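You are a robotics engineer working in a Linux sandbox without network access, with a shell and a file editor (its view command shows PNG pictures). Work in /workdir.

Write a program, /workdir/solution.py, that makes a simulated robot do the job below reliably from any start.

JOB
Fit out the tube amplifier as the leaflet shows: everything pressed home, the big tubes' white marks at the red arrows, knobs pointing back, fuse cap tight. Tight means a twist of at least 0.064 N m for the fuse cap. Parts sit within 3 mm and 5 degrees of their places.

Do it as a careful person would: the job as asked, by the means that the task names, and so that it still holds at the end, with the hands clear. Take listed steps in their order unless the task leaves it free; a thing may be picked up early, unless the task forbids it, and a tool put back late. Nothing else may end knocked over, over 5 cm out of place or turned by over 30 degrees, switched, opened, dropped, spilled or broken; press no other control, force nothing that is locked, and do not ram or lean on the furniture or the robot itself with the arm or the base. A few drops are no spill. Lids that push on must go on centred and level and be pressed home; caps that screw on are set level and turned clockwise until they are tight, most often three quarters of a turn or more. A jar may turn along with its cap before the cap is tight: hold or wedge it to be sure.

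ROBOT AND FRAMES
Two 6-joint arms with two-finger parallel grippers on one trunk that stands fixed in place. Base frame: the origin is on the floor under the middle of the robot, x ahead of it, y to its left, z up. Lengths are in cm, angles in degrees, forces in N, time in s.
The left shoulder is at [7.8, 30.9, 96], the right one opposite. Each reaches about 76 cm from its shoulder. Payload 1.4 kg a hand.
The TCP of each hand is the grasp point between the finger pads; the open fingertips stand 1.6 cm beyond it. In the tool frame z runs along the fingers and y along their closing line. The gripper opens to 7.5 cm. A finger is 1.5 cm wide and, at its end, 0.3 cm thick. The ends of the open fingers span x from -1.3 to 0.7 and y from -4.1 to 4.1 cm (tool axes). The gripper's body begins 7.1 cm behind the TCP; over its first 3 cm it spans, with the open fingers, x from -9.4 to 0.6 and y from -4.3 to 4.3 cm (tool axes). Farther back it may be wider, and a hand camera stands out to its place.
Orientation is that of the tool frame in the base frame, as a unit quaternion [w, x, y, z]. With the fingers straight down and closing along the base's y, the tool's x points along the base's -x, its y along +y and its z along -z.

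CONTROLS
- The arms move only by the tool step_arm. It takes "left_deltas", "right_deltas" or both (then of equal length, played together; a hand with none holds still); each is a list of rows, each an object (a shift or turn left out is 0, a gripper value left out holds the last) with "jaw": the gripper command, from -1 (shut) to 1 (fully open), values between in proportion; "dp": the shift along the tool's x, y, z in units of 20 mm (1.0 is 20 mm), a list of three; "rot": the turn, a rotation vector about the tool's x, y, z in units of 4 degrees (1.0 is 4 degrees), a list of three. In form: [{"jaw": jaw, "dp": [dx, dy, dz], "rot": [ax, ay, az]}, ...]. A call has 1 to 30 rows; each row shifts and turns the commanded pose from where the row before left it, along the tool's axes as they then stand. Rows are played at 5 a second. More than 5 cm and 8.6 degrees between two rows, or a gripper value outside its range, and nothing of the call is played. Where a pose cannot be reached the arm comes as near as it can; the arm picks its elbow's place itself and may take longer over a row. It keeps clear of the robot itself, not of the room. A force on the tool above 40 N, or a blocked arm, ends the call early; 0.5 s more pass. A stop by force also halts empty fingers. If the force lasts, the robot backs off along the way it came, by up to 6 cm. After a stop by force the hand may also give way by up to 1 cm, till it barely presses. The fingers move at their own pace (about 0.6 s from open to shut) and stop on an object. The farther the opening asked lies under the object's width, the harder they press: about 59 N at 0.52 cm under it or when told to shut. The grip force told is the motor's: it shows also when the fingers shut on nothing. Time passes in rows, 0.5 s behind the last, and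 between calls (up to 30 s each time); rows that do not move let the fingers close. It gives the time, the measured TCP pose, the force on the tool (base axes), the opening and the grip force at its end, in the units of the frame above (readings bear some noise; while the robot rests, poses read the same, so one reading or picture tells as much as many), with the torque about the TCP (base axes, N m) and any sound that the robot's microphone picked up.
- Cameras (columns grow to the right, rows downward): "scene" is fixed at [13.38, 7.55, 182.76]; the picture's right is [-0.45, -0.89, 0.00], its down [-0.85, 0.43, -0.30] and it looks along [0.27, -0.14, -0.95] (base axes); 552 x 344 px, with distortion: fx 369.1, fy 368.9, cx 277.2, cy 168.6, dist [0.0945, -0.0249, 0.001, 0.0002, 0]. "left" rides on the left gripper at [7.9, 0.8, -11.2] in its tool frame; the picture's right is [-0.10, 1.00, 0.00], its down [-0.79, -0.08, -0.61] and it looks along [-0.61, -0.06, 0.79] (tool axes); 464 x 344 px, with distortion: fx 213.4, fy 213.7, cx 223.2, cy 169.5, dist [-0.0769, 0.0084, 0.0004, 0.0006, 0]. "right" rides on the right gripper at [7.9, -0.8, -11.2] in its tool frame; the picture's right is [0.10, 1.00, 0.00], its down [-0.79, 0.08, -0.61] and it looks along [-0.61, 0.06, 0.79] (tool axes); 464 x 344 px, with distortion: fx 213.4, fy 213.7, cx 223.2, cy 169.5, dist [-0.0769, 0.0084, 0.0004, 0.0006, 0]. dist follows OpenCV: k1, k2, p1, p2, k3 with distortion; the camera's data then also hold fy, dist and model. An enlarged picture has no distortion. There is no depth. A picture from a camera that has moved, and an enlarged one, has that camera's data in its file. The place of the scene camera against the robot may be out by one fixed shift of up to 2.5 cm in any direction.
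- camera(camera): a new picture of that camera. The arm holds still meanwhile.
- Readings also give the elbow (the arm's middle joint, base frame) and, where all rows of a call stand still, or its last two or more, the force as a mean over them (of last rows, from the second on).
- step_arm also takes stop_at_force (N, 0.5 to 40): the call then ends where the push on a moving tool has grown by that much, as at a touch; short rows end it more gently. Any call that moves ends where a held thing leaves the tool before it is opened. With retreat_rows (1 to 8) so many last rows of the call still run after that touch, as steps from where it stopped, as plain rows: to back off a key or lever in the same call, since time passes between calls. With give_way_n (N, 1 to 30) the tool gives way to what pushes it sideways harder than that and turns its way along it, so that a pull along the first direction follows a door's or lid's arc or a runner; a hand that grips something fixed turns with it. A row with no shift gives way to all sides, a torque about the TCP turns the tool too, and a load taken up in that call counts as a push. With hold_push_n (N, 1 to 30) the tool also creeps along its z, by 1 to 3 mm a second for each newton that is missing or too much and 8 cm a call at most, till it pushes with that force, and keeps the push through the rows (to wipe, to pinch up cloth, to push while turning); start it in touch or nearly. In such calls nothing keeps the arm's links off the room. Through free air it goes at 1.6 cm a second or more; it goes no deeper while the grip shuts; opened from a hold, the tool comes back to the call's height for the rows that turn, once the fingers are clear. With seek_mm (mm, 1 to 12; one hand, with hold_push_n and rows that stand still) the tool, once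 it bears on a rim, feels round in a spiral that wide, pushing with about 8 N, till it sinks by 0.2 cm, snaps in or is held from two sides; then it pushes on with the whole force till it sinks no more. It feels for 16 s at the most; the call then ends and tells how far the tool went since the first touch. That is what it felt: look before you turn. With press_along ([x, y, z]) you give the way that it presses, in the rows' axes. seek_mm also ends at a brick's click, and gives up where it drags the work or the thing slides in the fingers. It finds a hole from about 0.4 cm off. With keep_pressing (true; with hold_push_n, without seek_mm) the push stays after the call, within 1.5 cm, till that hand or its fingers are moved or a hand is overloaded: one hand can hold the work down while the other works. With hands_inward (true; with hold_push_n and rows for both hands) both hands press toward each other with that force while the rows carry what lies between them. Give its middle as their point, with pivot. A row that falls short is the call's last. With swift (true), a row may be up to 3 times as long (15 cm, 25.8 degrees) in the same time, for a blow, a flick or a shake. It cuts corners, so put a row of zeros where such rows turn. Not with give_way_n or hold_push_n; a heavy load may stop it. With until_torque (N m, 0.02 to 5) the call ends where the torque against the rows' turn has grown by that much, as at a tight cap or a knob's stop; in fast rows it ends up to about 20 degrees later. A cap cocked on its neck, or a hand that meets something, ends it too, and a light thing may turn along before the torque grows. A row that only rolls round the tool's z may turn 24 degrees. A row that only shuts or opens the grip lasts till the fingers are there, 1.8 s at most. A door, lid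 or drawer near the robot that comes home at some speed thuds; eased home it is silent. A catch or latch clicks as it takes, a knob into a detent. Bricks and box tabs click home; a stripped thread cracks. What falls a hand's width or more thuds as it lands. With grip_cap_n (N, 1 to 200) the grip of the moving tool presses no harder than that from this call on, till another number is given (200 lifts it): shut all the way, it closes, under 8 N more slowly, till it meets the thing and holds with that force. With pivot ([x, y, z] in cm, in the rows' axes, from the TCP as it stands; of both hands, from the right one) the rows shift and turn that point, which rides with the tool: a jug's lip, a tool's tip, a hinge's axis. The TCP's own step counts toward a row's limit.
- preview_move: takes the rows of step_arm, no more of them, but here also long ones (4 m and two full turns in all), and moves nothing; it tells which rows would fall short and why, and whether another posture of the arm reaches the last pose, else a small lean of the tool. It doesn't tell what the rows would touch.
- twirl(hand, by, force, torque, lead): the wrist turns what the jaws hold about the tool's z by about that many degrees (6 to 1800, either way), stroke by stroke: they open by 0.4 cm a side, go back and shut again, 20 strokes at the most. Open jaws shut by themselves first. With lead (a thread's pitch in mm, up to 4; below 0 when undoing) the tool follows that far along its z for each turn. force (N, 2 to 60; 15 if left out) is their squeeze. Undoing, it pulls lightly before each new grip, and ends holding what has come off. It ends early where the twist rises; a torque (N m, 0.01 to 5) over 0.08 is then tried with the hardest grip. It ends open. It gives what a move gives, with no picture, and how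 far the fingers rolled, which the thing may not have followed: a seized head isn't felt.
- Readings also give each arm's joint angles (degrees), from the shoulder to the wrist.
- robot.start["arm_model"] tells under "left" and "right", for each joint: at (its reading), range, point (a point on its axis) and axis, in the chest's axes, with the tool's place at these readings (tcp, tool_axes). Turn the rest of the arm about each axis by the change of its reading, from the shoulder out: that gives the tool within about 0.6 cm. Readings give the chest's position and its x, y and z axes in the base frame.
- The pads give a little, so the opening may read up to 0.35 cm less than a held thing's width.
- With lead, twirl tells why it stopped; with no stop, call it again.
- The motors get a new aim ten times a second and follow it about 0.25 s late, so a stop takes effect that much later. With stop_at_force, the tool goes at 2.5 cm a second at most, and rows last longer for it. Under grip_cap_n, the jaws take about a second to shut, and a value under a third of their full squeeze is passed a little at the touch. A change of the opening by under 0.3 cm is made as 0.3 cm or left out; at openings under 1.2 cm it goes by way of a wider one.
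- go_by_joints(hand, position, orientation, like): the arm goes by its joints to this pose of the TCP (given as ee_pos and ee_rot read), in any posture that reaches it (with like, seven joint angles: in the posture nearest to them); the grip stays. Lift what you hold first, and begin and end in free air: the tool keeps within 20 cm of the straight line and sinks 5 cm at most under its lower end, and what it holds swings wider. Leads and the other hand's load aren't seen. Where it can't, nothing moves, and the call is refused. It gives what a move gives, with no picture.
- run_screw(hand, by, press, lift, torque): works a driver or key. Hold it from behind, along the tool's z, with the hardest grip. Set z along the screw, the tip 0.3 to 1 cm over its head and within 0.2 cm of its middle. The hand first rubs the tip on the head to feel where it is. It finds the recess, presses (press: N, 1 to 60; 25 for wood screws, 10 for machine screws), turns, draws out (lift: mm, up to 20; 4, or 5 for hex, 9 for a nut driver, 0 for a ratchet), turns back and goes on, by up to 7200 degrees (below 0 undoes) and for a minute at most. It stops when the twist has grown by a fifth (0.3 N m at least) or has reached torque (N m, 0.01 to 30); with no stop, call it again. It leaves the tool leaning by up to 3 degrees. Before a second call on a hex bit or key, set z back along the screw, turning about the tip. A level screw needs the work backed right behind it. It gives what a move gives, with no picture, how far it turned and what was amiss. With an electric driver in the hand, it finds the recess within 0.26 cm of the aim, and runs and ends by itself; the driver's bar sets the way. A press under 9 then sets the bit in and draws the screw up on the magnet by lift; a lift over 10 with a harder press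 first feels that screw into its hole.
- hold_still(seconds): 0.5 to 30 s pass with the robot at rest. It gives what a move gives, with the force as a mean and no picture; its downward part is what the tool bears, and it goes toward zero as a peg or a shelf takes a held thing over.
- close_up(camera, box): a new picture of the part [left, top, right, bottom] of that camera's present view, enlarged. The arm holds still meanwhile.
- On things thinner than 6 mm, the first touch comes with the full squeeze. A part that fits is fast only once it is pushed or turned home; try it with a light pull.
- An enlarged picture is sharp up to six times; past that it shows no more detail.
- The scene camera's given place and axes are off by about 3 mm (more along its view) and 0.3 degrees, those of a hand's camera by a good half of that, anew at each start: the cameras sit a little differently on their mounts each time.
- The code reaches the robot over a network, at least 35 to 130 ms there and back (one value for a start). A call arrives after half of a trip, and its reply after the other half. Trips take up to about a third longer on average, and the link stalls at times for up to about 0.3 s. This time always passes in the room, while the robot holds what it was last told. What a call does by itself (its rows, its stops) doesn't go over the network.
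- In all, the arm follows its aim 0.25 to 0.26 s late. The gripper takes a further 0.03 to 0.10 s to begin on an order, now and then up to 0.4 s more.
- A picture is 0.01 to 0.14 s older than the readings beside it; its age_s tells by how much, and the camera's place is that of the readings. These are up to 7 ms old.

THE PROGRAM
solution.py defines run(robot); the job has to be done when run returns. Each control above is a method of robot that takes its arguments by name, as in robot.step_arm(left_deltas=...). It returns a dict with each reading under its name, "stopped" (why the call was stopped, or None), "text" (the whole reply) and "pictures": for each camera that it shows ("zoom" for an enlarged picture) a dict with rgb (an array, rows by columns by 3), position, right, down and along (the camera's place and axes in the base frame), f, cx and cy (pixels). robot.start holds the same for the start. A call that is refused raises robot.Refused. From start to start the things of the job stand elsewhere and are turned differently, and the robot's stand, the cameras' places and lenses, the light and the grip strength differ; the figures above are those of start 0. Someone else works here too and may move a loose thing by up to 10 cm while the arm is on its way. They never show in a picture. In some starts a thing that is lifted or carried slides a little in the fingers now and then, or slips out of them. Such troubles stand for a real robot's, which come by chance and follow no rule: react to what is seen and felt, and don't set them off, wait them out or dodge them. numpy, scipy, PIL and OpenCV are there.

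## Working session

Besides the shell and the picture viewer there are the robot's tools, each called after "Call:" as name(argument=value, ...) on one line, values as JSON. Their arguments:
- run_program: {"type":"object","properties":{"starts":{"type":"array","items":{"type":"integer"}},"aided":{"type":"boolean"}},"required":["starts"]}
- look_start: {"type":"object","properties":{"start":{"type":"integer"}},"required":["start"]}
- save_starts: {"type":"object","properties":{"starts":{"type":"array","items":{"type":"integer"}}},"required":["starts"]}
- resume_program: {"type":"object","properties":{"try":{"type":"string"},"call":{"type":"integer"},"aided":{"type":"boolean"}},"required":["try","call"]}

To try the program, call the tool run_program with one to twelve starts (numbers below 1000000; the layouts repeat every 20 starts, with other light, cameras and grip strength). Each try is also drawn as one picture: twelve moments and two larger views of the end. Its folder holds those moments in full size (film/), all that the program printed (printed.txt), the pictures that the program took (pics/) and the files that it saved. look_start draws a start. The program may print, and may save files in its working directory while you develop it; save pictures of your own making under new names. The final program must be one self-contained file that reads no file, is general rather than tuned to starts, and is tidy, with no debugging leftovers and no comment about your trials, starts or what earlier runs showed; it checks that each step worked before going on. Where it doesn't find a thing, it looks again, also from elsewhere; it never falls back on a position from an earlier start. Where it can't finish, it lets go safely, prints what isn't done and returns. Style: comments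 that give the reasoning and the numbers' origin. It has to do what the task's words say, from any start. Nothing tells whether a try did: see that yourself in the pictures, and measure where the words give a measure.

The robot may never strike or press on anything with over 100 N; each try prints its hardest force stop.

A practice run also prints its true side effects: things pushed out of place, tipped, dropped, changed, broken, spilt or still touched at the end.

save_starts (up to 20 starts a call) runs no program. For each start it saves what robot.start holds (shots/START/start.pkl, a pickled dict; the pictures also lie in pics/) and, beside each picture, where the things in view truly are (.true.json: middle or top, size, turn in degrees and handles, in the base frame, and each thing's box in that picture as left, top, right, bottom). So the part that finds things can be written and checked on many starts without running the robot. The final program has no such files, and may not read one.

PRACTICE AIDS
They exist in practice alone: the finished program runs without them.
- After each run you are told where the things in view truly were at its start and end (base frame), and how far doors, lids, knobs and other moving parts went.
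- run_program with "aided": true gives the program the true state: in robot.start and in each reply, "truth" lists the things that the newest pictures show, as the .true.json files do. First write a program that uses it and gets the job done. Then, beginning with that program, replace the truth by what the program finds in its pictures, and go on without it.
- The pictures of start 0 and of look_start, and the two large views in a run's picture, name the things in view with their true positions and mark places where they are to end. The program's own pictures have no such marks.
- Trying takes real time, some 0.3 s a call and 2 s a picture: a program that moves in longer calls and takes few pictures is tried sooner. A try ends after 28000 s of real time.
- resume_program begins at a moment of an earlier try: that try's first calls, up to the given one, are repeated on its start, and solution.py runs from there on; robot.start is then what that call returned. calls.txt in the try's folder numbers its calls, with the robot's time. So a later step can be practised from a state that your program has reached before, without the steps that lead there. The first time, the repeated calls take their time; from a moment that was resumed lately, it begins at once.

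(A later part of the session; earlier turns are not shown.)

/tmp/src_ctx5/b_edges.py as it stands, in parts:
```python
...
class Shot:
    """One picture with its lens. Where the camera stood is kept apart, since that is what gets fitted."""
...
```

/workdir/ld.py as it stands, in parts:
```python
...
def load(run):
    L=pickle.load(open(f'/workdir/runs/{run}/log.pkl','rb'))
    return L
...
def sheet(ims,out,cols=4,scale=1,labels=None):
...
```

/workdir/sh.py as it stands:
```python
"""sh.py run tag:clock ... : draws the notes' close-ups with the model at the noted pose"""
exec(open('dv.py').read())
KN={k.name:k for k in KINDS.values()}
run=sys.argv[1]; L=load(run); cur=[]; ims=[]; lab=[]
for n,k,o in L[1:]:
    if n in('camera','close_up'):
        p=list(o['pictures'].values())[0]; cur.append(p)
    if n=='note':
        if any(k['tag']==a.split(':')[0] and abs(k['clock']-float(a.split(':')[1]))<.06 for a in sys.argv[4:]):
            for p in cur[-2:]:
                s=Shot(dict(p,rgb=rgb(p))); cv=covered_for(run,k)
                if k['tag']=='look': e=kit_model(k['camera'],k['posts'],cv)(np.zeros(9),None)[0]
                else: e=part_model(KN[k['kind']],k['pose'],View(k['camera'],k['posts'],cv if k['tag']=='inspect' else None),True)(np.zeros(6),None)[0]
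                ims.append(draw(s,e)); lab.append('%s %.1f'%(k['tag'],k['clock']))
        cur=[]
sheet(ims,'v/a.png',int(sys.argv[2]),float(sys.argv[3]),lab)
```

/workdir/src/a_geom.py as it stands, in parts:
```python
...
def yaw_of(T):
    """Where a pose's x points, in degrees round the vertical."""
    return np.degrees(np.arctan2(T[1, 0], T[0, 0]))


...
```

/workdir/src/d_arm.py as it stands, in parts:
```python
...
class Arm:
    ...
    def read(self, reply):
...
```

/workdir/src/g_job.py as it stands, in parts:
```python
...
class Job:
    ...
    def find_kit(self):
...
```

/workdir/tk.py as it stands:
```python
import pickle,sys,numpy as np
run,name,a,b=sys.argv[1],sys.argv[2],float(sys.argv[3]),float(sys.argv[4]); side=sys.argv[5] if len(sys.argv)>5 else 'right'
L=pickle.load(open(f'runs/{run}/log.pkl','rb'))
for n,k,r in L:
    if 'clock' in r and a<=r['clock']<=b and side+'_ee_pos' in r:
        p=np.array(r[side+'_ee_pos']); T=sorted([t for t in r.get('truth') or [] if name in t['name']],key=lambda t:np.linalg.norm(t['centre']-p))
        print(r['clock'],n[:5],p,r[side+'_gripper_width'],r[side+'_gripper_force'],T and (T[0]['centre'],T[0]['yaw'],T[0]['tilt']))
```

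View /workdir/v/a.png

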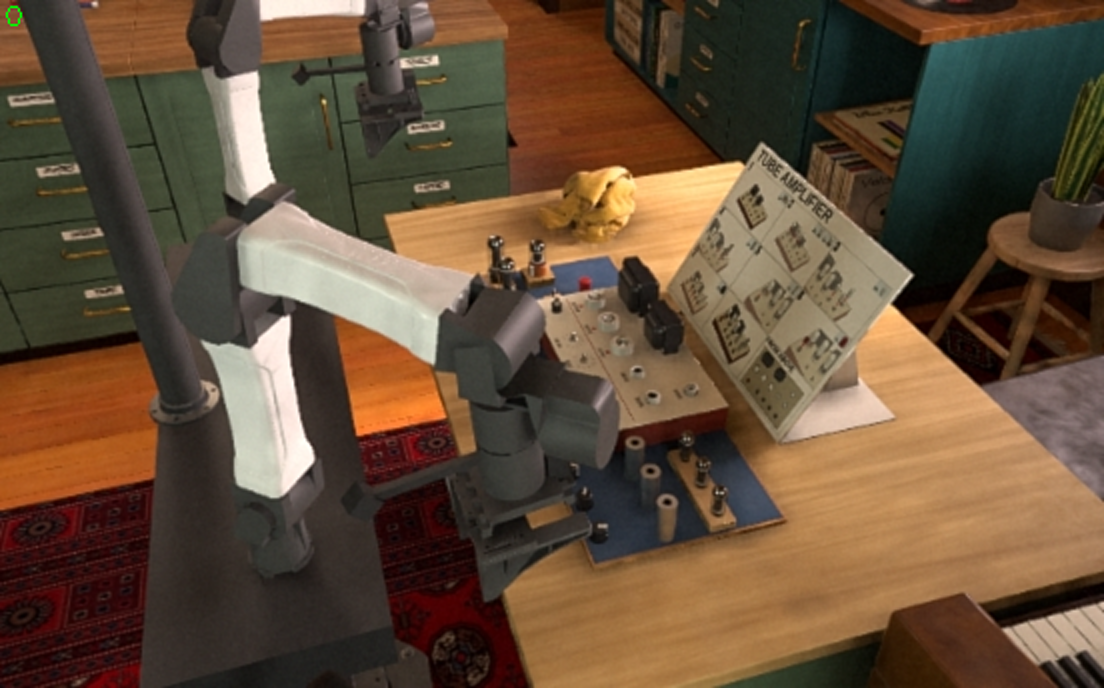

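```bash
cd /workdir && grep -E '^ *[0-9]+\.[0-9] ' runs/026_start28/trace.txt | awk '$1>=36 && $1<=92' | sed 's/  */ /g' | cut -c1-190; python3 tk.py 026_start28 output 44 84 left | cut -c1-100; grep -E '^ *[0-9]+\.[0-9] ' runs/026_start36/trace.txt | awk '$1>=104 && $1<=133' | sed 's/  */ /g' | cut -c1-190;  python3 tk.py 026_start36 output 110 158 left | cut -c1-100; python3 sh.py 026_start28 4 0.8 watch:57.0 watch:63.2
```

```text
 41.1 look True sh 0.73/478 inn [ 0.08 0.3 -0.01 -0.13 0.2 0.01]
 41.1 inspect output tube True sh 0.87/332 [2.5] M [-12.49 29.93 -4.73] y-160.0 t0.2 err [-0. -0.06 0.03] yaw -0.0 tilt 0
 41.1 inspect rectifier tube True sh 0.87/229 [1.4] - [-4.98 29.99 -4.73] y-144.6 t0.3 err [ 0. -0.02 0.03] yaw 0.4 tilt 0
 41.1 inspect output tube True sh 0.89/303 [2.8] M [-12.46 22.45 -4.68] y130.1 t0.4 err [ 0.01 -0.04 0.08] yaw 0.1 tilt 0
 47.3 look True sh 0.68/340 inn [-0.1 -0.02 0.05 -0.08 0.16 0.01]
 47.3 inspect output tube True sh 0.78/275 [1.8] M [-12.5 29.91 -4.71] y-160.0 t0.4 err [-0.03 -0.07 0.05] yaw 0.0 tilt 0
 49.1 taken 2.98 inside [ 3.12 -0.08 3.5 ]
 57.0 look True sh 0.93/353 inn [ 0.34 0.14 -0.27 0.59 -0.05 -0.08]
 57.0 watch sh 0.77/223 [1.9] - [0.33 0.46 3.55] y179.8 t3.0 err [ 0.1 0.04 -0.1 ] yaw 1.8 tilt 3 | raw [ 0.02 -0.02 -0.02 0.36 -0.24 -0.09]
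 63.2 watch sh 0.76/216 [0.77, 0.76] [3.8] - [-0.43 0.03 1.74] y179.9 t4.1 err [ 0.08 -0.08 -0.11] yaw -4.1 tilt 5 | raw [-0.08 0.09 0.03 -0.09 0.34 0.11]
 68.5 land [-0.02 -0.13 1.3 ] F [-0.6 0.6 0. ]
 69.7 aim [ 0.01 -0.19 0.6 ] F [ 0.8 -2.1 0.3]
 72.4 aim [-0.06 -0.14 -0.12] F [ 1.7 -0.7 7.3]
 73.8 aim [-0.1 -0.11 -0.22] F [ 2. -0.3 7.7]
 78.2 !! 90 None snap 26
 79.8 aim [ 0.2 -0.93 -0.22] F [-2.9 5.1 13.6]
 83.3 bore [ 0.15 -0.89 -0.09] F [ 3.3 0.6 -0.4]
 83.3 pressed True slip [ 0.01 -0.05 0.01]
 84.9 aim [ 0.34 -1.09 0.02] F [ 4.8 -0.9 2. ]
 89.9 RESYNC [ 0.03 2.93 -8.89 6.55 -0.36 0.07]
 89.9 inspect output tube True sh 0.84/269 [0.7] - [ 0.09 -0.1 -0.01] y179.4 t0.5 err [ 0.06 -0.07 -0.15] yaw -4.6 tilt 0
 89.9 ===== output tube (0.0, 6.5) call 101
 89.9 choose ('[-12.46 22.45 -4.68] y130.1 t0.4', 'left', (-80, 45, 180.0))
44.9 step_ [45.59 29.43 79.81] 4.3 0.0 ([45.5, 30.0, 80.7], -70.0, 0)
47.3 step_ [45.62 29.44 79.97] 4.3 0.0 ([45.5, 30.0, 80.7], -70.0, 0)
49.1 step_ [45.85 29.6  80.1 ] 2.98 51.1 ([45.4, 29.8, 80.8], -72.0, 3)
51.3 step_ [45.82 29.6  83.57] 2.98 50.6 ([45.3, 29.8, 84.2], -72.0, 3)
57.0 step_ [58.57 -0.21 88.64] 2.98 51.0 ([58.1, 0.2, 89.1], -92.0, 3)
59.8 step_ [58.34 -0.1  86.76] 2.96 51.1 ([57.8, 0.1, 87.2], -92.0, 2)
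63.2 step_ [58.37 -0.11 87.04] 2.86 50.5 ([57.8, 0.3, 87.3], -86.0, 5)
68.5 step_ [58.49 -0.45 86.58] 2.86 50.9 ([58.0, 0.1, 86.9], -86.0, 1)
69.7 step_ [58.54 -0.5  85.87] 2.86 50.7 ([58.1, -0.1, 86.3], -86.0, 1)
71.1 step_ [58.53 -0.73 85.55] 2.86 51.3 ([58.1, -0.1, 85.8], -86.0, 1)
72.4 step_ [58.38 -0.62 85.13] 2.86 50.6 ([58.1, -0.1, 85.7], -86.0, 1)
73.8 step_ [58.34 -0.59 85.08] 2.86 50.9 ([58.0, -0.1, 85.7], -86.0, 1)
76.0 step_ [58.31 -0.58 84.95] 2.86 51.3 ([58.0, 0.0, 85.7], -86.0, 0)
78.2 step_ [58.25 -0.61 84.75] 2.86 51.2 ([58.0, 0.0, 85.6], -86.0, 0)
79.8 step_ [58.4  -0.66 85.07] 2.86 51.0 ([58.0, 0.0, 85.6], -86.0, 0)
80.9 step_ [58.39 -0.64 85.16] 2.86 50.9 ([58.0, 0.0, 85.6], -86.0, 0)
82.1 step_ [58.39 -0.63 85.21] 2.86 51.6 ([58.0, 0.0, 85.6], -86.0, 0)
83.3 step_ [58.38 -0.64 85.25] 2.86 50.6 ([58.0, 0.0, 85.6], -86.0, 0)
 110.5 taken 2.92 inside [ 3.61 -0.05 2.93]
 118.8 watch sh 0.76/236 [None, 0.65] SLID [36.8, 4.3] M [-0.62 7.01 2.07] y175.8 t14.6 err [-0.11 0.09 0.06] yaw -0.2 tilt 14 | raw [ 0.02 -0.01 -0.02 0.02 0.06 -0.01]
 125.2 watch sh 0.73/217 SLID [1.6] M [-0.16 6.57 1.61] y-180.0 t0.9 err [-0.09 0.03 -0.03] yaw -1.0 tilt 0 | raw [0.01 0.02 0.02 0.23 0.22 0.02]
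 129.9 land [ 0.16 -0.19 1.39] F [-1.9 0.3 0.7]
 131.1 aim [ 0.11 -0.19 1.26] F [-2.4 1.2 6.8]
 132.7 aim [ 0.22 -0.22 1.43] F [-0.5 0. -0.1]
110.5 step_ [45.52 22.28 79.81] 2.92 53.3 ([45.5, 22.4, 80.7], -141.0, 1)
112.7 step_ [45.47 22.26 83.18] 2.89 53.4 ([45.7, 21.7, 81.9], -144.0, 13)
118.8 step_ [58.26  6.57 88.77] 2.89 53.5 ([58.7, 6.5, 87.3], -94.0, 14)
122.0 step_ [57.07  6.65 88.23] 2.89 53.4 ([57.9, 6.5, 86.9], -90.0, 1)
125.2 step_ [57.32  6.83 88.34] 2.89 52.9 ([58.0, 6.5, 87.1], -89.0, 0)
129.9 step_ [57.52  6.64 88.09] 2.89 53.3 ([58.4, 6.4, 87.0], -89.0, 1)
131.1 step_ [57.53  6.69 87.97] 2.89 52.4 ([58.4, 6.4, 87.0], -89.0, 1)
132.7 step_ [57.63  6.68 88.17] 2.89 52.6 ([58.4, 6.4, 87.0], -89.0, 1)
134.1 step_ [57.42  6.92 88.77] 2.87 53.0 ([58.1, 6.5, 87.6], -89.0, 1)
137.3 step_ [57.21  6.92 88.4 ] 2.87 53.0 ([57.9, 6.6, 87.2], -89.0, 0)
142.3 step_ [57.2   6.76 87.83] 2.87 53.1 ([58.0, 6.5, 86.6], -90.0, 0)
143.5 step_ [57.13  6.77 86.79] 2.87 53.2 ([58.0, 6.5, 85.7], -90.0, 0)
144.8 step_ [57.1   6.6  86.97] 2.87 52.9 ([57.9, 6.5, 85.7], -90.0, 1)
146.2 step_ [56.9   6.67 86.72] 2.87 53.2 ([57.9, 6.5, 85.7], -90.0, 2)
147.6 step_ [56.89  6.65 86.72] 2.87 52.9 ([57.9, 6.5, 85.7], -90.0, 2)
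149.8 step_ [57.05  6.55 86.4 ] 2.87 53.0 ([58.0, 6.5, 85.7], -91.0, 1)
152.2 step_ [57.4   6.71 86.41] 2.86 52.9 ([58.0, 6.5, 85.6], -92.0, 0)
153.8 step_ [57.4   6.7  86.45] 2.86 53.2 ([58.0, 6.5, 85.6], -92.0, 0)
155.0 step_ [57.38  6.72 86.48] 2.86 53.3 ([58.0, 6.5, 85.6], -92.0, 0)
156.6 step_ [57.38  6.72 86.48] 2.86 53.1 ([58.0, 6.5, 85.6], -92.0, 0)
157.7 step_ [57.18  6.61 86.13] 3.84 0.0 ([58.0, 6.5, 85.6], -92.0, 0)
```

View /workdir/v/a.png

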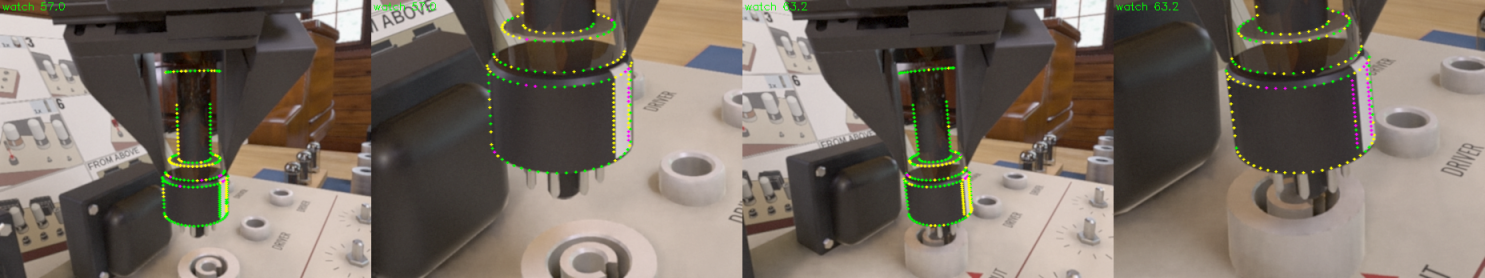

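Call:
save_starts(starts=[32,101,102,103,104,105,106,107,108,109,110,111,112,113,114,115,116,117,118,119])

```text
shots/32: start.pkl, pics/000_scene.true.json, pics/000_right.true.json, pics/000_left.true.json
shots/101: start.pkl, pics/000_scene.true.json, pics/000_right.true.json, pics/000_left.true.json
shots/102: start.pkl, pics/000_scene.true.json, pics/000_right.true.json, pics/000_left.true.json
shots/103: start.pkl, pics/000_scene.true.json, pics/000_right.true.json, pics/000_left.true.json
shots/104: start.pkl, pics/000_scene.true.json, pics/000_right.true.json, pics/000_left.true.json
shots/105: start.pkl, pics/000_scene.true.json, pics/000_right.true.json, pics/000_left.true.json
shots/106: start.pkl, pics/000_scene.true.json, pics/000_right.true.json, pics/000_left.true.json
shots/107: start.pkl, pics/000_scene.true.json, pics/000_right.true.json, pics/000_left.true.json
shots/108: start.pkl, pics/000_scene.true.json, pics/000_right.true.json, pics/000_left.true.json
shots/109: start.pkl, pics/000_scene.true.json, pics/000_right.true.json, pics/000_left.true.json
shots/110: start.pkl, pics/000_scene.true.json, pics/000_right.true.json, pics/000_left.true.json
shots/111: start.pkl, pics/000_scene.true.json, pics/000_right.true.json, pics/000_left.true.json
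shots/112: start.pkl, pics/000_scene.true.json, pics/000_right.true.json, pics/000_left.true.json
shots/113: start.pkl, pics/000_scene.true.json, pics/000_right.true.json, pics/000_left.true.json
shots/114: start.pkl, pics/000_scene.true.json, pics/000_right.true.json, pics/000_left.true.json
shots/115: start.pkl, pics/000_scene.true.json, pics/000_right.true.json, pics/000_left.true.json
shots/116: start.pkl, pics/000_scene.true.json, pics/000_right.true.json, pics/000_left.true.json
shots/117: start.pkl, pics/000_scene.true.json, pics/000_right.true.json, pics/000_left.true.json
shots/118: start.pkl, pics/000_scene.true.json, pics/000_right.true.json, pics/000_left.true.json
shots/119: start.pkl, pics/000_scene.true.json, pics/000_right.true.json, pics/000_left.true.json
```

Call:
save_starts(starts=[120,121,122,123,124,125,126,127,128,129,130,131,132,133,134,135,136,137,138,139])

```text
shots/120: start.pkl, pics/000_scene.true.json, pics/000_right.true.json, pics/000_left.true.json
shots/121: start.pkl, pics/000_scene.true.json, pics/000_right.true.json, pics/000_left.true.json
shots/122: start.pkl, pics/000_scene.true.json, pics/000_right.true.json, pics/000_left.true.json
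shots/123: start.pkl, pics/000_scene.true.json, pics/000_right.true.json, pics/000_left.true.json
shots/124: start.pkl, pics/000_scene.true.json, pics/000_right.true.json, pics/000_left.true.json
shots/125: start.pkl, pics/000_scene.true.json, pics/000_right.true.json, pics/000_left.true.json
shots/126: start.pkl, pics/000_scene.true.json, pics/000_right.true.json, pics/000_left.true.json
shots/127: start.pkl, pics/000_scene.true.json, pics/000_right.true.json, pics/000_left.true.json
shots/128: start.pkl, pics/000_scene.true.json, pics/000_right.true.json, pics/000_left.true.json
shots/129: start.pkl, pics/000_scene.true.json, pics/000_right.true.json, pics/000_left.true.json
shots/130: start.pkl, pics/000_scene.true.json, pics/000_right.true.json, pics/000_left.true.json
shots/131: start.pkl, pics/000_scene.true.json, pics/000_right.true.json, pics/000_left.true.json
shots/132: start.pkl, pics/000_scene.true.json, pics/000_right.true.json, pics/000_left.true.json
shots/133: start.pkl, pics/000_scene.true.json, pics/000_right.true.json, pics/000_left.true.json
shots/134: start.pkl, pics/000_scene.true.json, pics/000_right.true.json, pics/000_left.true.json
shots/135: start.pkl, pics/000_scene.true.json, pics/000_right.true.json, pics/000_left.true.json
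shots/136: start.pkl, pics/000_scene.true.json, pics/000_right.true.json, pics/000_left.true.json
shots/137: start.pkl, pics/000_scene.true.json, pics/000_right.true.json, pics/000_left.true.json
shots/138: start.pkl, pics/000_scene.true.json, pics/000_right.true.json, pics/000_left.true.json
shots/139: start.pkl, pics/000_scene.true.json, pics/000_right.true.json, pics/000_left.true.json
```

Call:
save_starts(starts=[140,141,142,143,144,145,146,147,148,149,150,151,152,153,154,155,156,157,158,159])

```text
shots/140: start.pkl, pics/000_scene.true.json, pics/000_right.true.json, pics/000_left.true.json
shots/141: start.pkl, pics/000_scene.true.json, pics/000_right.true.json, pics/000_left.true.json
shots/142: start.pkl, pics/000_scene.true.json, pics/000_right.true.json, pics/000_left.true.json
shots/143: start.pkl, pics/000_scene.true.json, pics/000_right.true.json, pics/000_left.true.json
shots/144: start.pkl, pics/000_scene.true.json, pics/000_right.true.json, pics/000_left.true.json
shots/145: start.pkl, pics/000_scene.true.json, pics/000_right.true.json, pics/000_left.true.json
shots/146: start.pkl, pics/000_scene.true.json, pics/000_right.true.json, pics/000_left.true.json
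shots/147: start.pkl, pics/000_scene.true.json, pics/000_right.true.json, pics/000_left.true.json
shots/148: start.pkl, pics/000_scene.true.json, pics/000_right.true.json, pics/000_left.true.json
shots/149: start.pkl, pics/000_scene.true.json, pics/000_right.true.json, pics/000_left.true.json
shots/150: start.pkl, pics/000_scene.true.json, pics/000_right.true.json, pics/000_left.true.json
shots/151: start.pkl, pics/000_scene.true.json, pics/000_right.true.json, pics/000_left.true.json
shots/152: start.pkl, pics/000_scene.true.json, pics/000_right.true.json, pics/000_left.true.json
shots/153: start.pkl, pics/000_scene.true.json, pics/000_right.true.json, pics/000_left.true.json
shots/154: start.pkl, pics/000_scene.true.json, pics/000_right.true.json, pics/000_left.true.json
shots/155: start.pkl, pics/000_scene.true.json, pics/000_right.true.json, pics/000_left.true.json
shots/156: start.pkl, pics/000_scene.true.json, pics/000_right.true.json, pics/000_left.true.json
shots/157: start.pkl, pics/000_scene.true.json, pics/000_right.true.json, pics/000_left.true.json
shots/158: start.pkl, pics/000_scene.true.json, pics/000_right.true.json, pics/000_left.true.json
shots/159: start.pkl, pics/000_scene.true.json, pics/000_right.true.json, pics/000_left.true.json
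```

```bash
cd /workdir; cat > t32.py <<'E'
import sys,pickle,numpy as np,cv2,glob,os
exec(''.join(open(f).read() for f in sorted(glob.glob('src/[a-z]_*.py'))))
np.set_printoptions(precision=1,suppress=True)
rows=[]
for d in sorted(os.listdir('shots'),key=int):
    s=pickle.load(open(f'shots/{d}/start.pkl','rb')); p=s['pictures']['scene']
    kit,share=find_kit(Shot(p))[:2]
    rows.append((share,d,kit[:3,3]-[58,0,80.46],yaw_of(kit),p['position'],np.array(s['left_ee_pos']),np.array(s['right_ee_pos'])))
rows.sort(key=lambda r:r[0])
for r in rows[:12]: print('%.2f'%r[0],r[1],r[2],'%.1f'%r[3],'cam',r[4])
E=np.array([np.r_[r[2],r[3]] for r in rows if r[0]>.4]); print(len(E),'sd',E.std(0),'max',np.abs(E).max(0))
print('cams',np.min([r[4] for r in rows],0),np.max([r[4] for r in rows],0)); print('L',np.min([r[5] for r in rows],0),np.max([r[5] for r in rows],0),'R',np.min([r[6] for r in rows],0),np.max([r[6] for r in rows],0))
print('big errors',[(r[1],round(r[0],2)) for r in rows if np.abs(r[2]).max()>3 or abs(r[3])>1])
E
OMP_NUM_THREADS=1 python3 t32.py
```

```text
0.24 32 [-37.6  33.    9.1] 45.0 cam [  14.5 -104.2  168.1]
0.34 112 [-3.3 -0.6  0.1] 176.9 cam [  15.  -101.7  171.6]
0.36 118 [24.2 14.2  3.5] 23.0 cam [-74.3 212.1 226.1]
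0.39 114 [-21.4  -9.4  -2.5] -170.9 cam [-46.8 191.1 137.3]
0.47 145 [-0.9  0.9  0.5] 0.1 cam [-25.   68.4 176.1]
0.51 117 [ 1.8 -0.3  0.9] -0.1 cam [-21.9  66.9 179.4]
0.60 15 [1.4 0.4 0.8] -0.3 cam [ 16.6  92.6 176.7]
0.60 123 [0.4 1.6 0.2] 0.1 cam [ 29.9 -82.6 139.8]
0.62 149 [-0.4  1.   0.1] 0.0 cam [  5.3  36.9 160.6]
0.66 136 [-1. -1. -0.] -0.2 cam [ 26.8 -82.3 142.4]
0.67 119 [ 1.6 -1.   0.7] 0.2 cam [ 16.9  95.6 174.4]
0.69 129 [0.6 1.  1. ] -0.2 cam [ 11.4  30.  168.1]
76 sd [1.2 1.1 0.4 0.2] max [2.3 2.2 1.3 0.6]
cams [ -74.3 -104.2  114.1] [ 39.6 212.1 226.1]
L [26.2  6.2 99.8] [ 31.1  44.3 102.5] R [ 24.1 -48.6  99.8] [ 24.9 -47.7 103.2]
big errors [('32', 0.24), ('112', 0.34), ('118', 0.36), ('114', 0.39)]
```

```bash
cd /workdir && python3 - <<'E'
from ld import *
ds=['112','118','114','145','117','123']
S=[pickle.load(open(f'shots/{d}/start.pkl','rb')) for d in ds]
sheet([s['pictures']['scene']['rgb'] for s in S],'v/a.png',3,1,ds)
for d,s in zip(ds,S): print(d,s['pictures']['scene']['f'],s['left_ee_pos'],s['left_ee_rot'])
import os
print([(d,pickle.load(open(f'shots/{d}/start.pkl','rb'))['left_ee_pos'][1]) for d in sorted(os.listdir('shots'),key=int) if pickle.load(open(f'shots/{d}/start.pkl','rb'))['left_ee_pos'][1]<40])
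E
```

```text
112 458.5 [27.71, 44.16, 99.94] [0.0, -0.002, 1.0, 0.006]
118 458.5 [27.69, 44.13, 99.81] [-0.002, -0.002, 1.0, 0.006]
114 458.5 [27.77, 44.21, 99.83] [0.0, -0.002, 1.0, 0.006]
145 458.5 [27.81, 44.22, 99.91] [0.0, -0.002, 1.0, 0.006]
117 458.5 [27.7, 44.13, 99.79] [-0.001, -0.001, 1.0, 0.006]
123 438.2 [27.85, 44.2, 99.84] [0.003, -0.002, 1.0, 0.007]
[('1', 13.14), ('3', 13.14), ('4', 12.12), ('8', 12.71), ('17', 12.76), ('101', 6.21), ('104', 13.24), ('106', 7.22), ('111', 12.76), ('116', 13.22), ('120', 11.93), ('129', 12.18), ('134', 12.1), ('142', 12.97), ('149', 11.96), ('152', 13.42), ('156', 13.39)]
```

View /workdir/v/a.png

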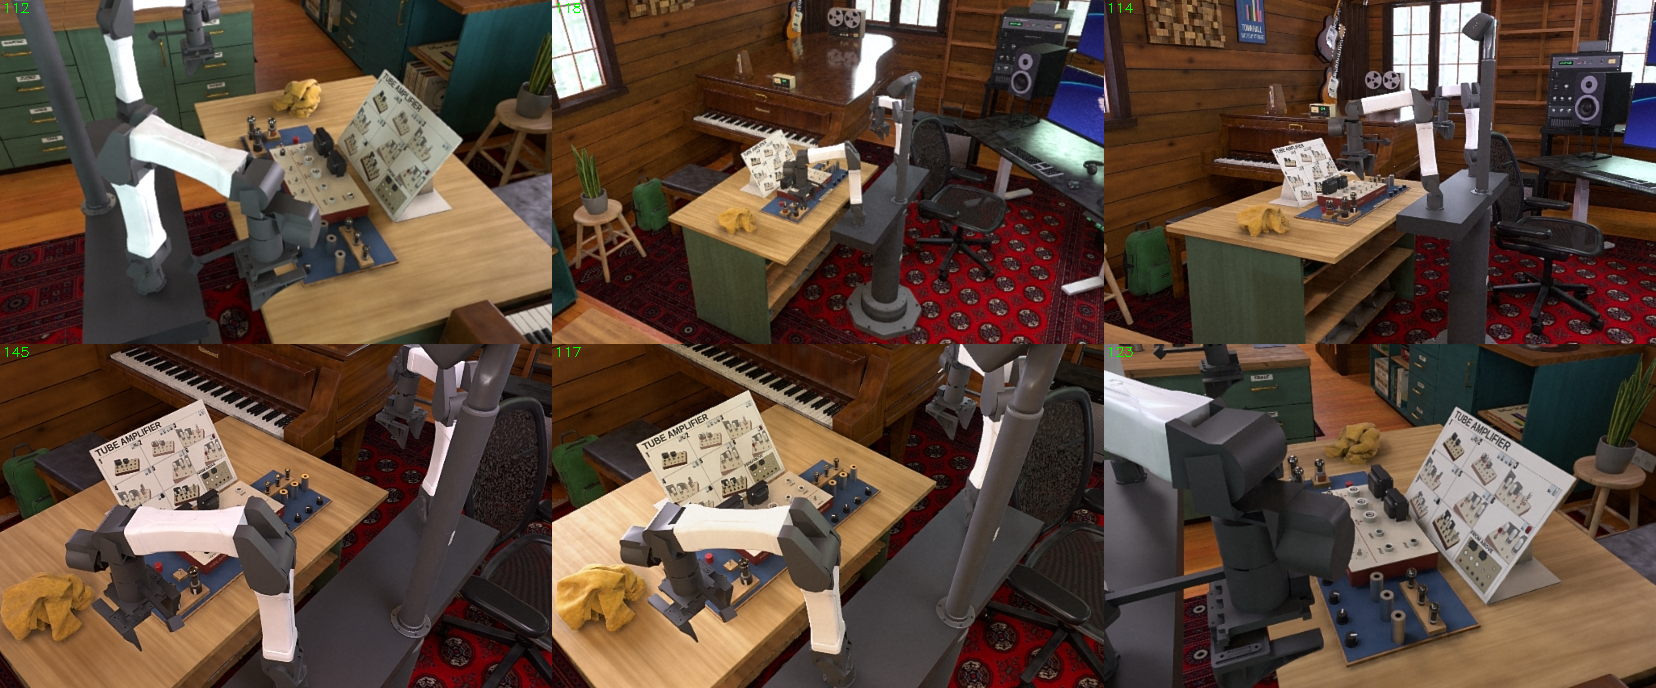

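```bash
cd /workdir && ls && wc -l src/* && cat build.sh && cat src/a_*.py src/b_*.py
```

```text
__pycache__
build.sh
dev.py
devlog.py
dv.py
e1.py
e2.py
e3.py
e4.py
e5.py
e6.py
e7.py
exlib.py
kin.py
kv.py
ky.py
last.sh
ld.py
mock.py
mont.py
p.sh
pics
pics.py
plot.py
runs
sh.py
shots
sl.py
solution.py
src
st.sh
start0
t1.py
t10.py
t11.py
t12.py
t13.py
t14.py
t15.py
t16.py
t17.py
t18.py
t19.py
t2.py
t20.py
t21.py
t22.py
t23.py
t24.py
t25.py
t26.py
t27.py
t28.py
t29.py
t3.py
t30.py
t31.py
t32.py
t4.py
t5.py
t6.py
t7.py
t8.py
t9.py
tk.py
tv.sh
v
x1.py
x2.py
x3.py
x4.py
x5.py
x6.py
   63 src/a_geom.py
  222 src/b_edges.py
  140 src/c_kit.py
  406 src/d_arm.py
  188 src/e_parts.py
   78 src/f_plan.py
  682 src/g_job.py
 1779 total
#!/bin/bash
# build.sh exp.py : src + dev logger + experiment;  no argument: the final program
cd /workdir
cat src/[a-z]_*.py > solution.py
if [ -n "$1" ]; then cat devlog.py "$@" >> solution.py; fi
python3 -m py_compile solution.py
from contextlib import suppress
from dataclasses import dataclass
from functools import lru_cache

import cv2
import numpy as np
from scipy.spatial.transform import Rotation

UP = np.array([0.0, 0.0, 1.0])


# ------------------------------------------------------------------ poses
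# A pose is a 4x4 matrix; lengths are in cm, angles in radians unless a name or comment says degrees.

def turn(vector):
    return cv2.Rodrigues(np.asarray(vector, float))[0]


def turn_z(degrees):
    return turn([0.0, 0.0, np.radians(degrees)])


def turn_vector(matrix):
    return Rotation.from_matrix(matrix).as_rotvec()


def pose(rotation=None, position=(0.0, 0.0, 0.0)):
    T = np.eye(4)
    if rotation is not None:
        T[:3, :3] = rotation
    T[:3, 3] = position
    return T


def inverse(T):
    return pose(T[:3, :3].T, -T[:3, :3].T @ T[:3, 3])


def apply(T, points):
    return np.asarray(points, float) @ T[:3, :3].T + T[:3, 3]


def moved(T, step):
    """T shifted by step[:3] and turned about its own origin by step[3:], both in the outer frame's axes."""
    return pose(turn(step[3:]) @ T[:3, :3], T[:3, 3] + step[:3])


def gap(T, U):
    """The step that takes U to T."""
    return np.r_[T[:3, 3] - U[:3, 3], turn_vector(T[:3, :3] @ U[:3, :3].T)]


def unit(v):
    return v / np.maximum(np.linalg.norm(v, axis=-1, keepdims=True), 1e-12)


def yaw_of(T):
    """Where a pose's x points, in degrees round the vertical."""
    return np.degrees(np.arctan2(T[1, 0], T[0, 0]))


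def wrap(degrees):
    return (degrees + 180.0) % 360.0 - 180.0


# ------------------------------------------------------------------ pictures and edge fitting

class Shot:
    """One picture with its lens. Where the camera stood is kept apart, since that is what gets fitted."""

    def __init__(self, picture):
        self.rgb = np.ascontiguousarray(picture["rgb"]).astype(np.float32)
        self.f = np.array([picture["f"], picture.get("fy", picture["f"])], float)
        self.centre = np.array([picture["cx"], picture["cy"]], float)
        self.dist = np.asarray(picture.get("dist", np.zeros(5)), float)
        axes = np.array([picture["right"], picture["down"], picture["along"]], float).T
        self.told = pose(Rotation.from_matrix(axes).as_matrix(), picture["position"])
        self.size = np.array(self.rgb.shape[1::-1])

    def pixels(self, seen):
        """Pixels of points given in the camera's frame."""
        xy = seen[..., :2] / np.maximum(seen[..., 2:], 0.5)
        if self.dist.any():
            k1, k2, p1, p2, k3 = self.dist
            x, y = xy[..., 0], xy[..., 1]
            r2 = np.minimum(x * x + y * y, 2.5)      # the lens polynomial folds back outside the picture
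            k = 1 + r2 * (k1 + r2 * (k2 + r2 * k3))
            xy = np.stack([x * k + 2 * p1 * x * y + p2 * (r2 + 2 * x * x),
                           y * k + 2 * p2 * x * y + p1 * (r2 + 2 * y * y)], -1)
        return xy * self.f + self.centre

    def holds(self, pixels, margin=3):
        return ((pixels >= margin) & (pixels <= self.size - 1 - margin)).all(-1)

    def sample(self, pixels):
        grid = pixels.reshape(len(pixels), -1, 2).astype(np.float32)
        values = cv2.remap(self.rgb, grid, None, cv2.INTER_LINEAR, borderMode=cv2.BORDER_REPLICATE)
        return values.reshape(pixels.shape[:-1] + (3,))


# What an edge looks like from its left to its right, going along it: any step in colour, a dark
# line, a step to the darker or the lighter, or a step away from the mat's blue.
STEP, DARK_LINE, DARKER, LIGHTER, LESS_BLUE = range(5)


class Edges:
    """Sample points on edges: place, direction, look, width (for lines), weight and the side they face."""

    def __init__(self, points=(), along=(), look=STEP, width=0.0, weight=1.0, facing=(0, 0, 0)):
        self.points = np.reshape(points, (-1, 3)).astype(float)
        count = len(self.points)
        self.along = np.broadcast_to(np.reshape(along, (-1, 3)), (count, 3))
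        self.facing = np.broadcast_to(np.reshape(facing, (-1, 3)), (count, 3))
        self.look, self.width, self.weight = (np.broadcast_to(v, count) for v in (look, width, weight))

    def fields(self):
        return self.points, self.along, self.look, self.width, self.weight, self.facing

    def __getitem__(self, keep):
        return Edges(*(field[keep] for field in self.fields()))

    def __len__(self):
        return len(self.points)

    def placed(self, T):
        R = T[:3, :3]
        return Edges(apply(T, self.points), self.along @ R.T, self.look, self.width, self.weight, self.facing @ R.T)


def joined(pieces):
    return Edges(*(np.concatenate(field) for field in zip(*(piece.fields() for piece in pieces))))


def line(a, b, pitch=0.5, **style):
    a, b = np.asarray(a, float), np.asarray(b, float)
    count = max(1, round(np.linalg.norm(b - a) / pitch))
    return Edges(a + np.outer((np.arange(count) + 0.5) / count, b - a), unit(b - a), **style)


def circle(centre, radius, count=16, side=0, **style):
    """A level circle, anticlockwise from above. side=1: seen only on the near side, as at a cylinder's foot."""
    angle = (np.arange(count) + 0.5) * 2 * np.pi / count
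    out = np.stack([np.cos(angle), np.sin(angle), 0 * angle], 1)
    return Edges(np.asarray(centre, float) + radius * out, np.cross(UP, out), facing=side * out, **style)


def edge_response(shot, at, normal, look, width, reach):
    """How well each place within reach (pixels) across an edge fits that edge's look."""
    pad = 6
    across = np.arange(-reach - pad, reach + pad + 1, dtype=np.float32)
    tangent = normal[:, ::-1] * [1, -1]
    grid = (at[:, None, None] + across[:, None, None] * normal[:, None, None]
            + np.array([-1.5, 0, 1.5])[:, None] * tangent[:, None, None])
    colour = shot.sample(grid).mean(2)
    level = colour.mean(2)
    scale = 25 + cv2.blur(level, (5, 1))       # contrast is taken against the local brightness, for sun and shade

    def filtered(values, kernel):
        return cv2.filter2D(values, -1, np.float32([kernel]))

    slope = filtered(colour, [-0.25, -0.75, 0, 0.75, 0.25]) / scale[..., None]
    response = np.select([look[:, None] == kind for kind in (DARKER, LIGHTER, LESS_BLUE)],
                         [-slope.mean(2), slope.mean(2), slope[..., 0] - slope[..., 2]], np.linalg.norm(slope, axis=2) / 1.7)
    lines = look == DARK_LINE
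    sigmas = np.clip(np.round(width * 0.45), 1, 3)
    for sigma in np.unique(sigmas[lines]):
        rows = lines & (sigmas == sigma)
        x = np.arange(-pad, pad + 1) / sigma
        kernel = (x * x - 1) * np.exp(-x * x / 2)
        kernel -= kernel.mean()
        response[rows] = filtered(level[rows], 3 * kernel / np.abs(kernel).sum()) / scale[rows]
    return response[:, pad:-pad]


def edge_candidates(response, count=3, floor=0.035):
    """Offsets (sub-pixel) and strengths of the strongest peaks in each row."""
    before, here, after = response[:, :-2], response[:, 1:-1], response[:, 2:]
    peak = np.where((here >= before) & (here > after) & (here > floor), here, 0)
    best = np.argsort(-peak, axis=1)[:, :count]
    a, b, c, strength = (np.take_along_axis(v, best, 1) for v in (before, here, after, peak))
    offset = best + 1 - response.shape[1] // 2 + 0.5 * (a - c) / np.minimum(a - 2 * b + c, -1e-6)
    strength = np.where(strength > 0.3 * strength[:, :1], strength, 0)
    return np.where(strength > 0, offset, 1e4), strength


def project_edges(shot, edges):
    """For edges in the camera's frame: pixels, the normals to their right, and line widths in pixels."""
    at = shot.pixels(edges.points)
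    tangent = unit(shot.pixels(edges.points + 0.01 * edges.along) - at)
    return at, tangent[:, ::-1] * [-1, 1], edges.width * shot.f[0] / np.maximum(edges.points[:, 2], 1)


class Fit:
    """Outcome of fit_edges: the parameters, their information matrix, and the share of samples that agree."""

    def __init__(self, x, information, share, hits):
        self.x, self.information, self.share, self.hits = x, information, share, hits

    def spread(self):
        return np.sqrt(np.diag(np.linalg.inv(self.information)))


def fit_edges(shots, model, x, prior_x, prior_information, reaches=(8, 4, 3)):
    """Fits parameters x so that model(x), edges in the camera's frame, lies on the pictures' edges.

    model(x, chosen) returns the edges and a token for the samples that are in view; with that token passed
    back it returns the same samples, which keeps the differences for the Jacobian consistent.
    Each sample keeps a few candidate edges and follows the nearest, under a Tukey weight.
    """
    x = np.array(x, float)
    information, share, hits = prior_information, 0.0, 0
    for reach in reaches:
        edges, chosen = model(x, None)
        nudged = [model(x + 1e-4 * e, chosen)[0].points for e in np.eye(len(x))]
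        rows = []
        for shot in shots:
            at, normal, width = project_edges(shot, edges)
            keep = shot.holds(at) & (edges.points[:, 2] > 3)
            if keep.any():
                at, normal = at[keep], normal[keep]
                slope = np.stack([((shot.pixels(p[keep]) - at) * normal).sum(1) / 1e-4 for p in nudged], 1)
                found = edge_candidates(edge_response(shot, at, normal, edges.look[keep], width[keep], reach + 1))
                rows.append((slope, *found, edges.weight[keep]))
        if not rows:
            return Fit(x, prior_information, 0.0, 0)
        slope, offset, strength, weight = (np.concatenate(v) for v in zip(*rows))
        step = np.zeros(len(x))
        for limit in np.geomspace(reach + 1, max(1.2, reach / 3), 8):
            miss = offset - (slope @ step)[:, None]
            nearest = np.argmin(np.abs(miss), 1)[:, None]
            miss, power = (np.take_along_axis(v, nearest, 1)[:, 0] for v in (miss, strength))
            # One sample is good to about 0.6 px, allowing for errors that neighbours share.
            w = weight * np.minimum(power / 0.12, 1) * np.clip(1 - (miss / limit) ** 2, 0, 1) ** 2 / 0.6 ** 2
            information = prior_information + slope.T @ (w[:, None] * slope)
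            step += np.linalg.solve(information, slope.T @ (w * miss) + prior_information @ (prior_x - x - step))
        x += step
        agree = np.abs(miss) < 1.0
        share, hits = float(np.average(agree, weights=weight)), int(agree.sum())
    return Fit(x, information, share, hits)


def search_edges(shot, model, x, covariance, reach, tries=3):
    """Rough parameters for fit_edges where the guess x may be off by up to reach pixels.

    Every sample's response across its edge is tabled once; clouds of parameters drawn from the covariance
    are scored against that table and narrowed round their best members. Gives one guess for each try.
    """
    edges, chosen = model(x, None)
    at, normal, width = project_edges(shot, edges)
    keep = shot.holds(at) & (edges.points[:, 2] > 3)
    if keep.sum() < 8:
        return [x]
    at, normal = at[keep], normal[keep]
    slope = np.stack([((shot.pixels(model(x + 1e-4 * e, chosen)[0].points[keep]) - at) * normal).sum(1) / 1e-4
                      for e in np.eye(len(x))], 1).astype(np.float32)
    response = np.clip(edge_response(shot, at, normal, edges.look[keep], width[keep], reach), 0, 0.2)
    response = (response * edges.weight[keep, None]).astype(np.float32)
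    tables = []
    for blur in (7, 5, 5, 3, 3, 1):
        table = cv2.blur(cv2.dilate(response, np.ones((1, blur))), (blur + 2, 1))
        table -= 0.7 * cv2.blur(table, (31, 1))       # busy surroundings must not count as a match
        table[:, [0, -1]] = 0
        tables.append(table)
    random = np.random.default_rng(0)
    precision, guesses = np.linalg.inv(covariance), []
    for _ in range(tries):
        cloud = random.multivariate_normal(np.zeros(len(x)), covariance, 6000)
        for table in tables:
            column = np.clip(cloud.astype(np.float32) @ slope.T + reach + 0.5, 0, 2 * reach).astype(int)
            score = table[np.arange(len(at)), column].mean(1) - 2e-4 * ((cloud @ precision) * cloud).sum(1)
            best = cloud[np.argsort(-score)[:40]]
            scatter = random.multivariate_normal(np.zeros(len(x)), 0.3 * np.cov(best.T) + 1e-3 * covariance, 2000)
            cloud = np.vstack([best, best[random.integers(0, 20, 2000)] + scatter])
        guesses.append(x + best[0])
    return guesses


def locate_edges(shots, model, x, covariance, reach):
    """Searches in the first picture, fits every guess to all pictures and keeps the one that agrees best."""
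    precision = np.linalg.inv(covariance)
    fits = []
    for guess in search_edges(shots[0], model, x, covariance, reach):
        rough = fit_edges(shots[:1], model, guess, x, precision, (6, 4))
        fits.append(fit_edges(shots, model, rough.x, x, precision, (5, 3)))
    return max(fits, key=lambda fit: fit.share)
```

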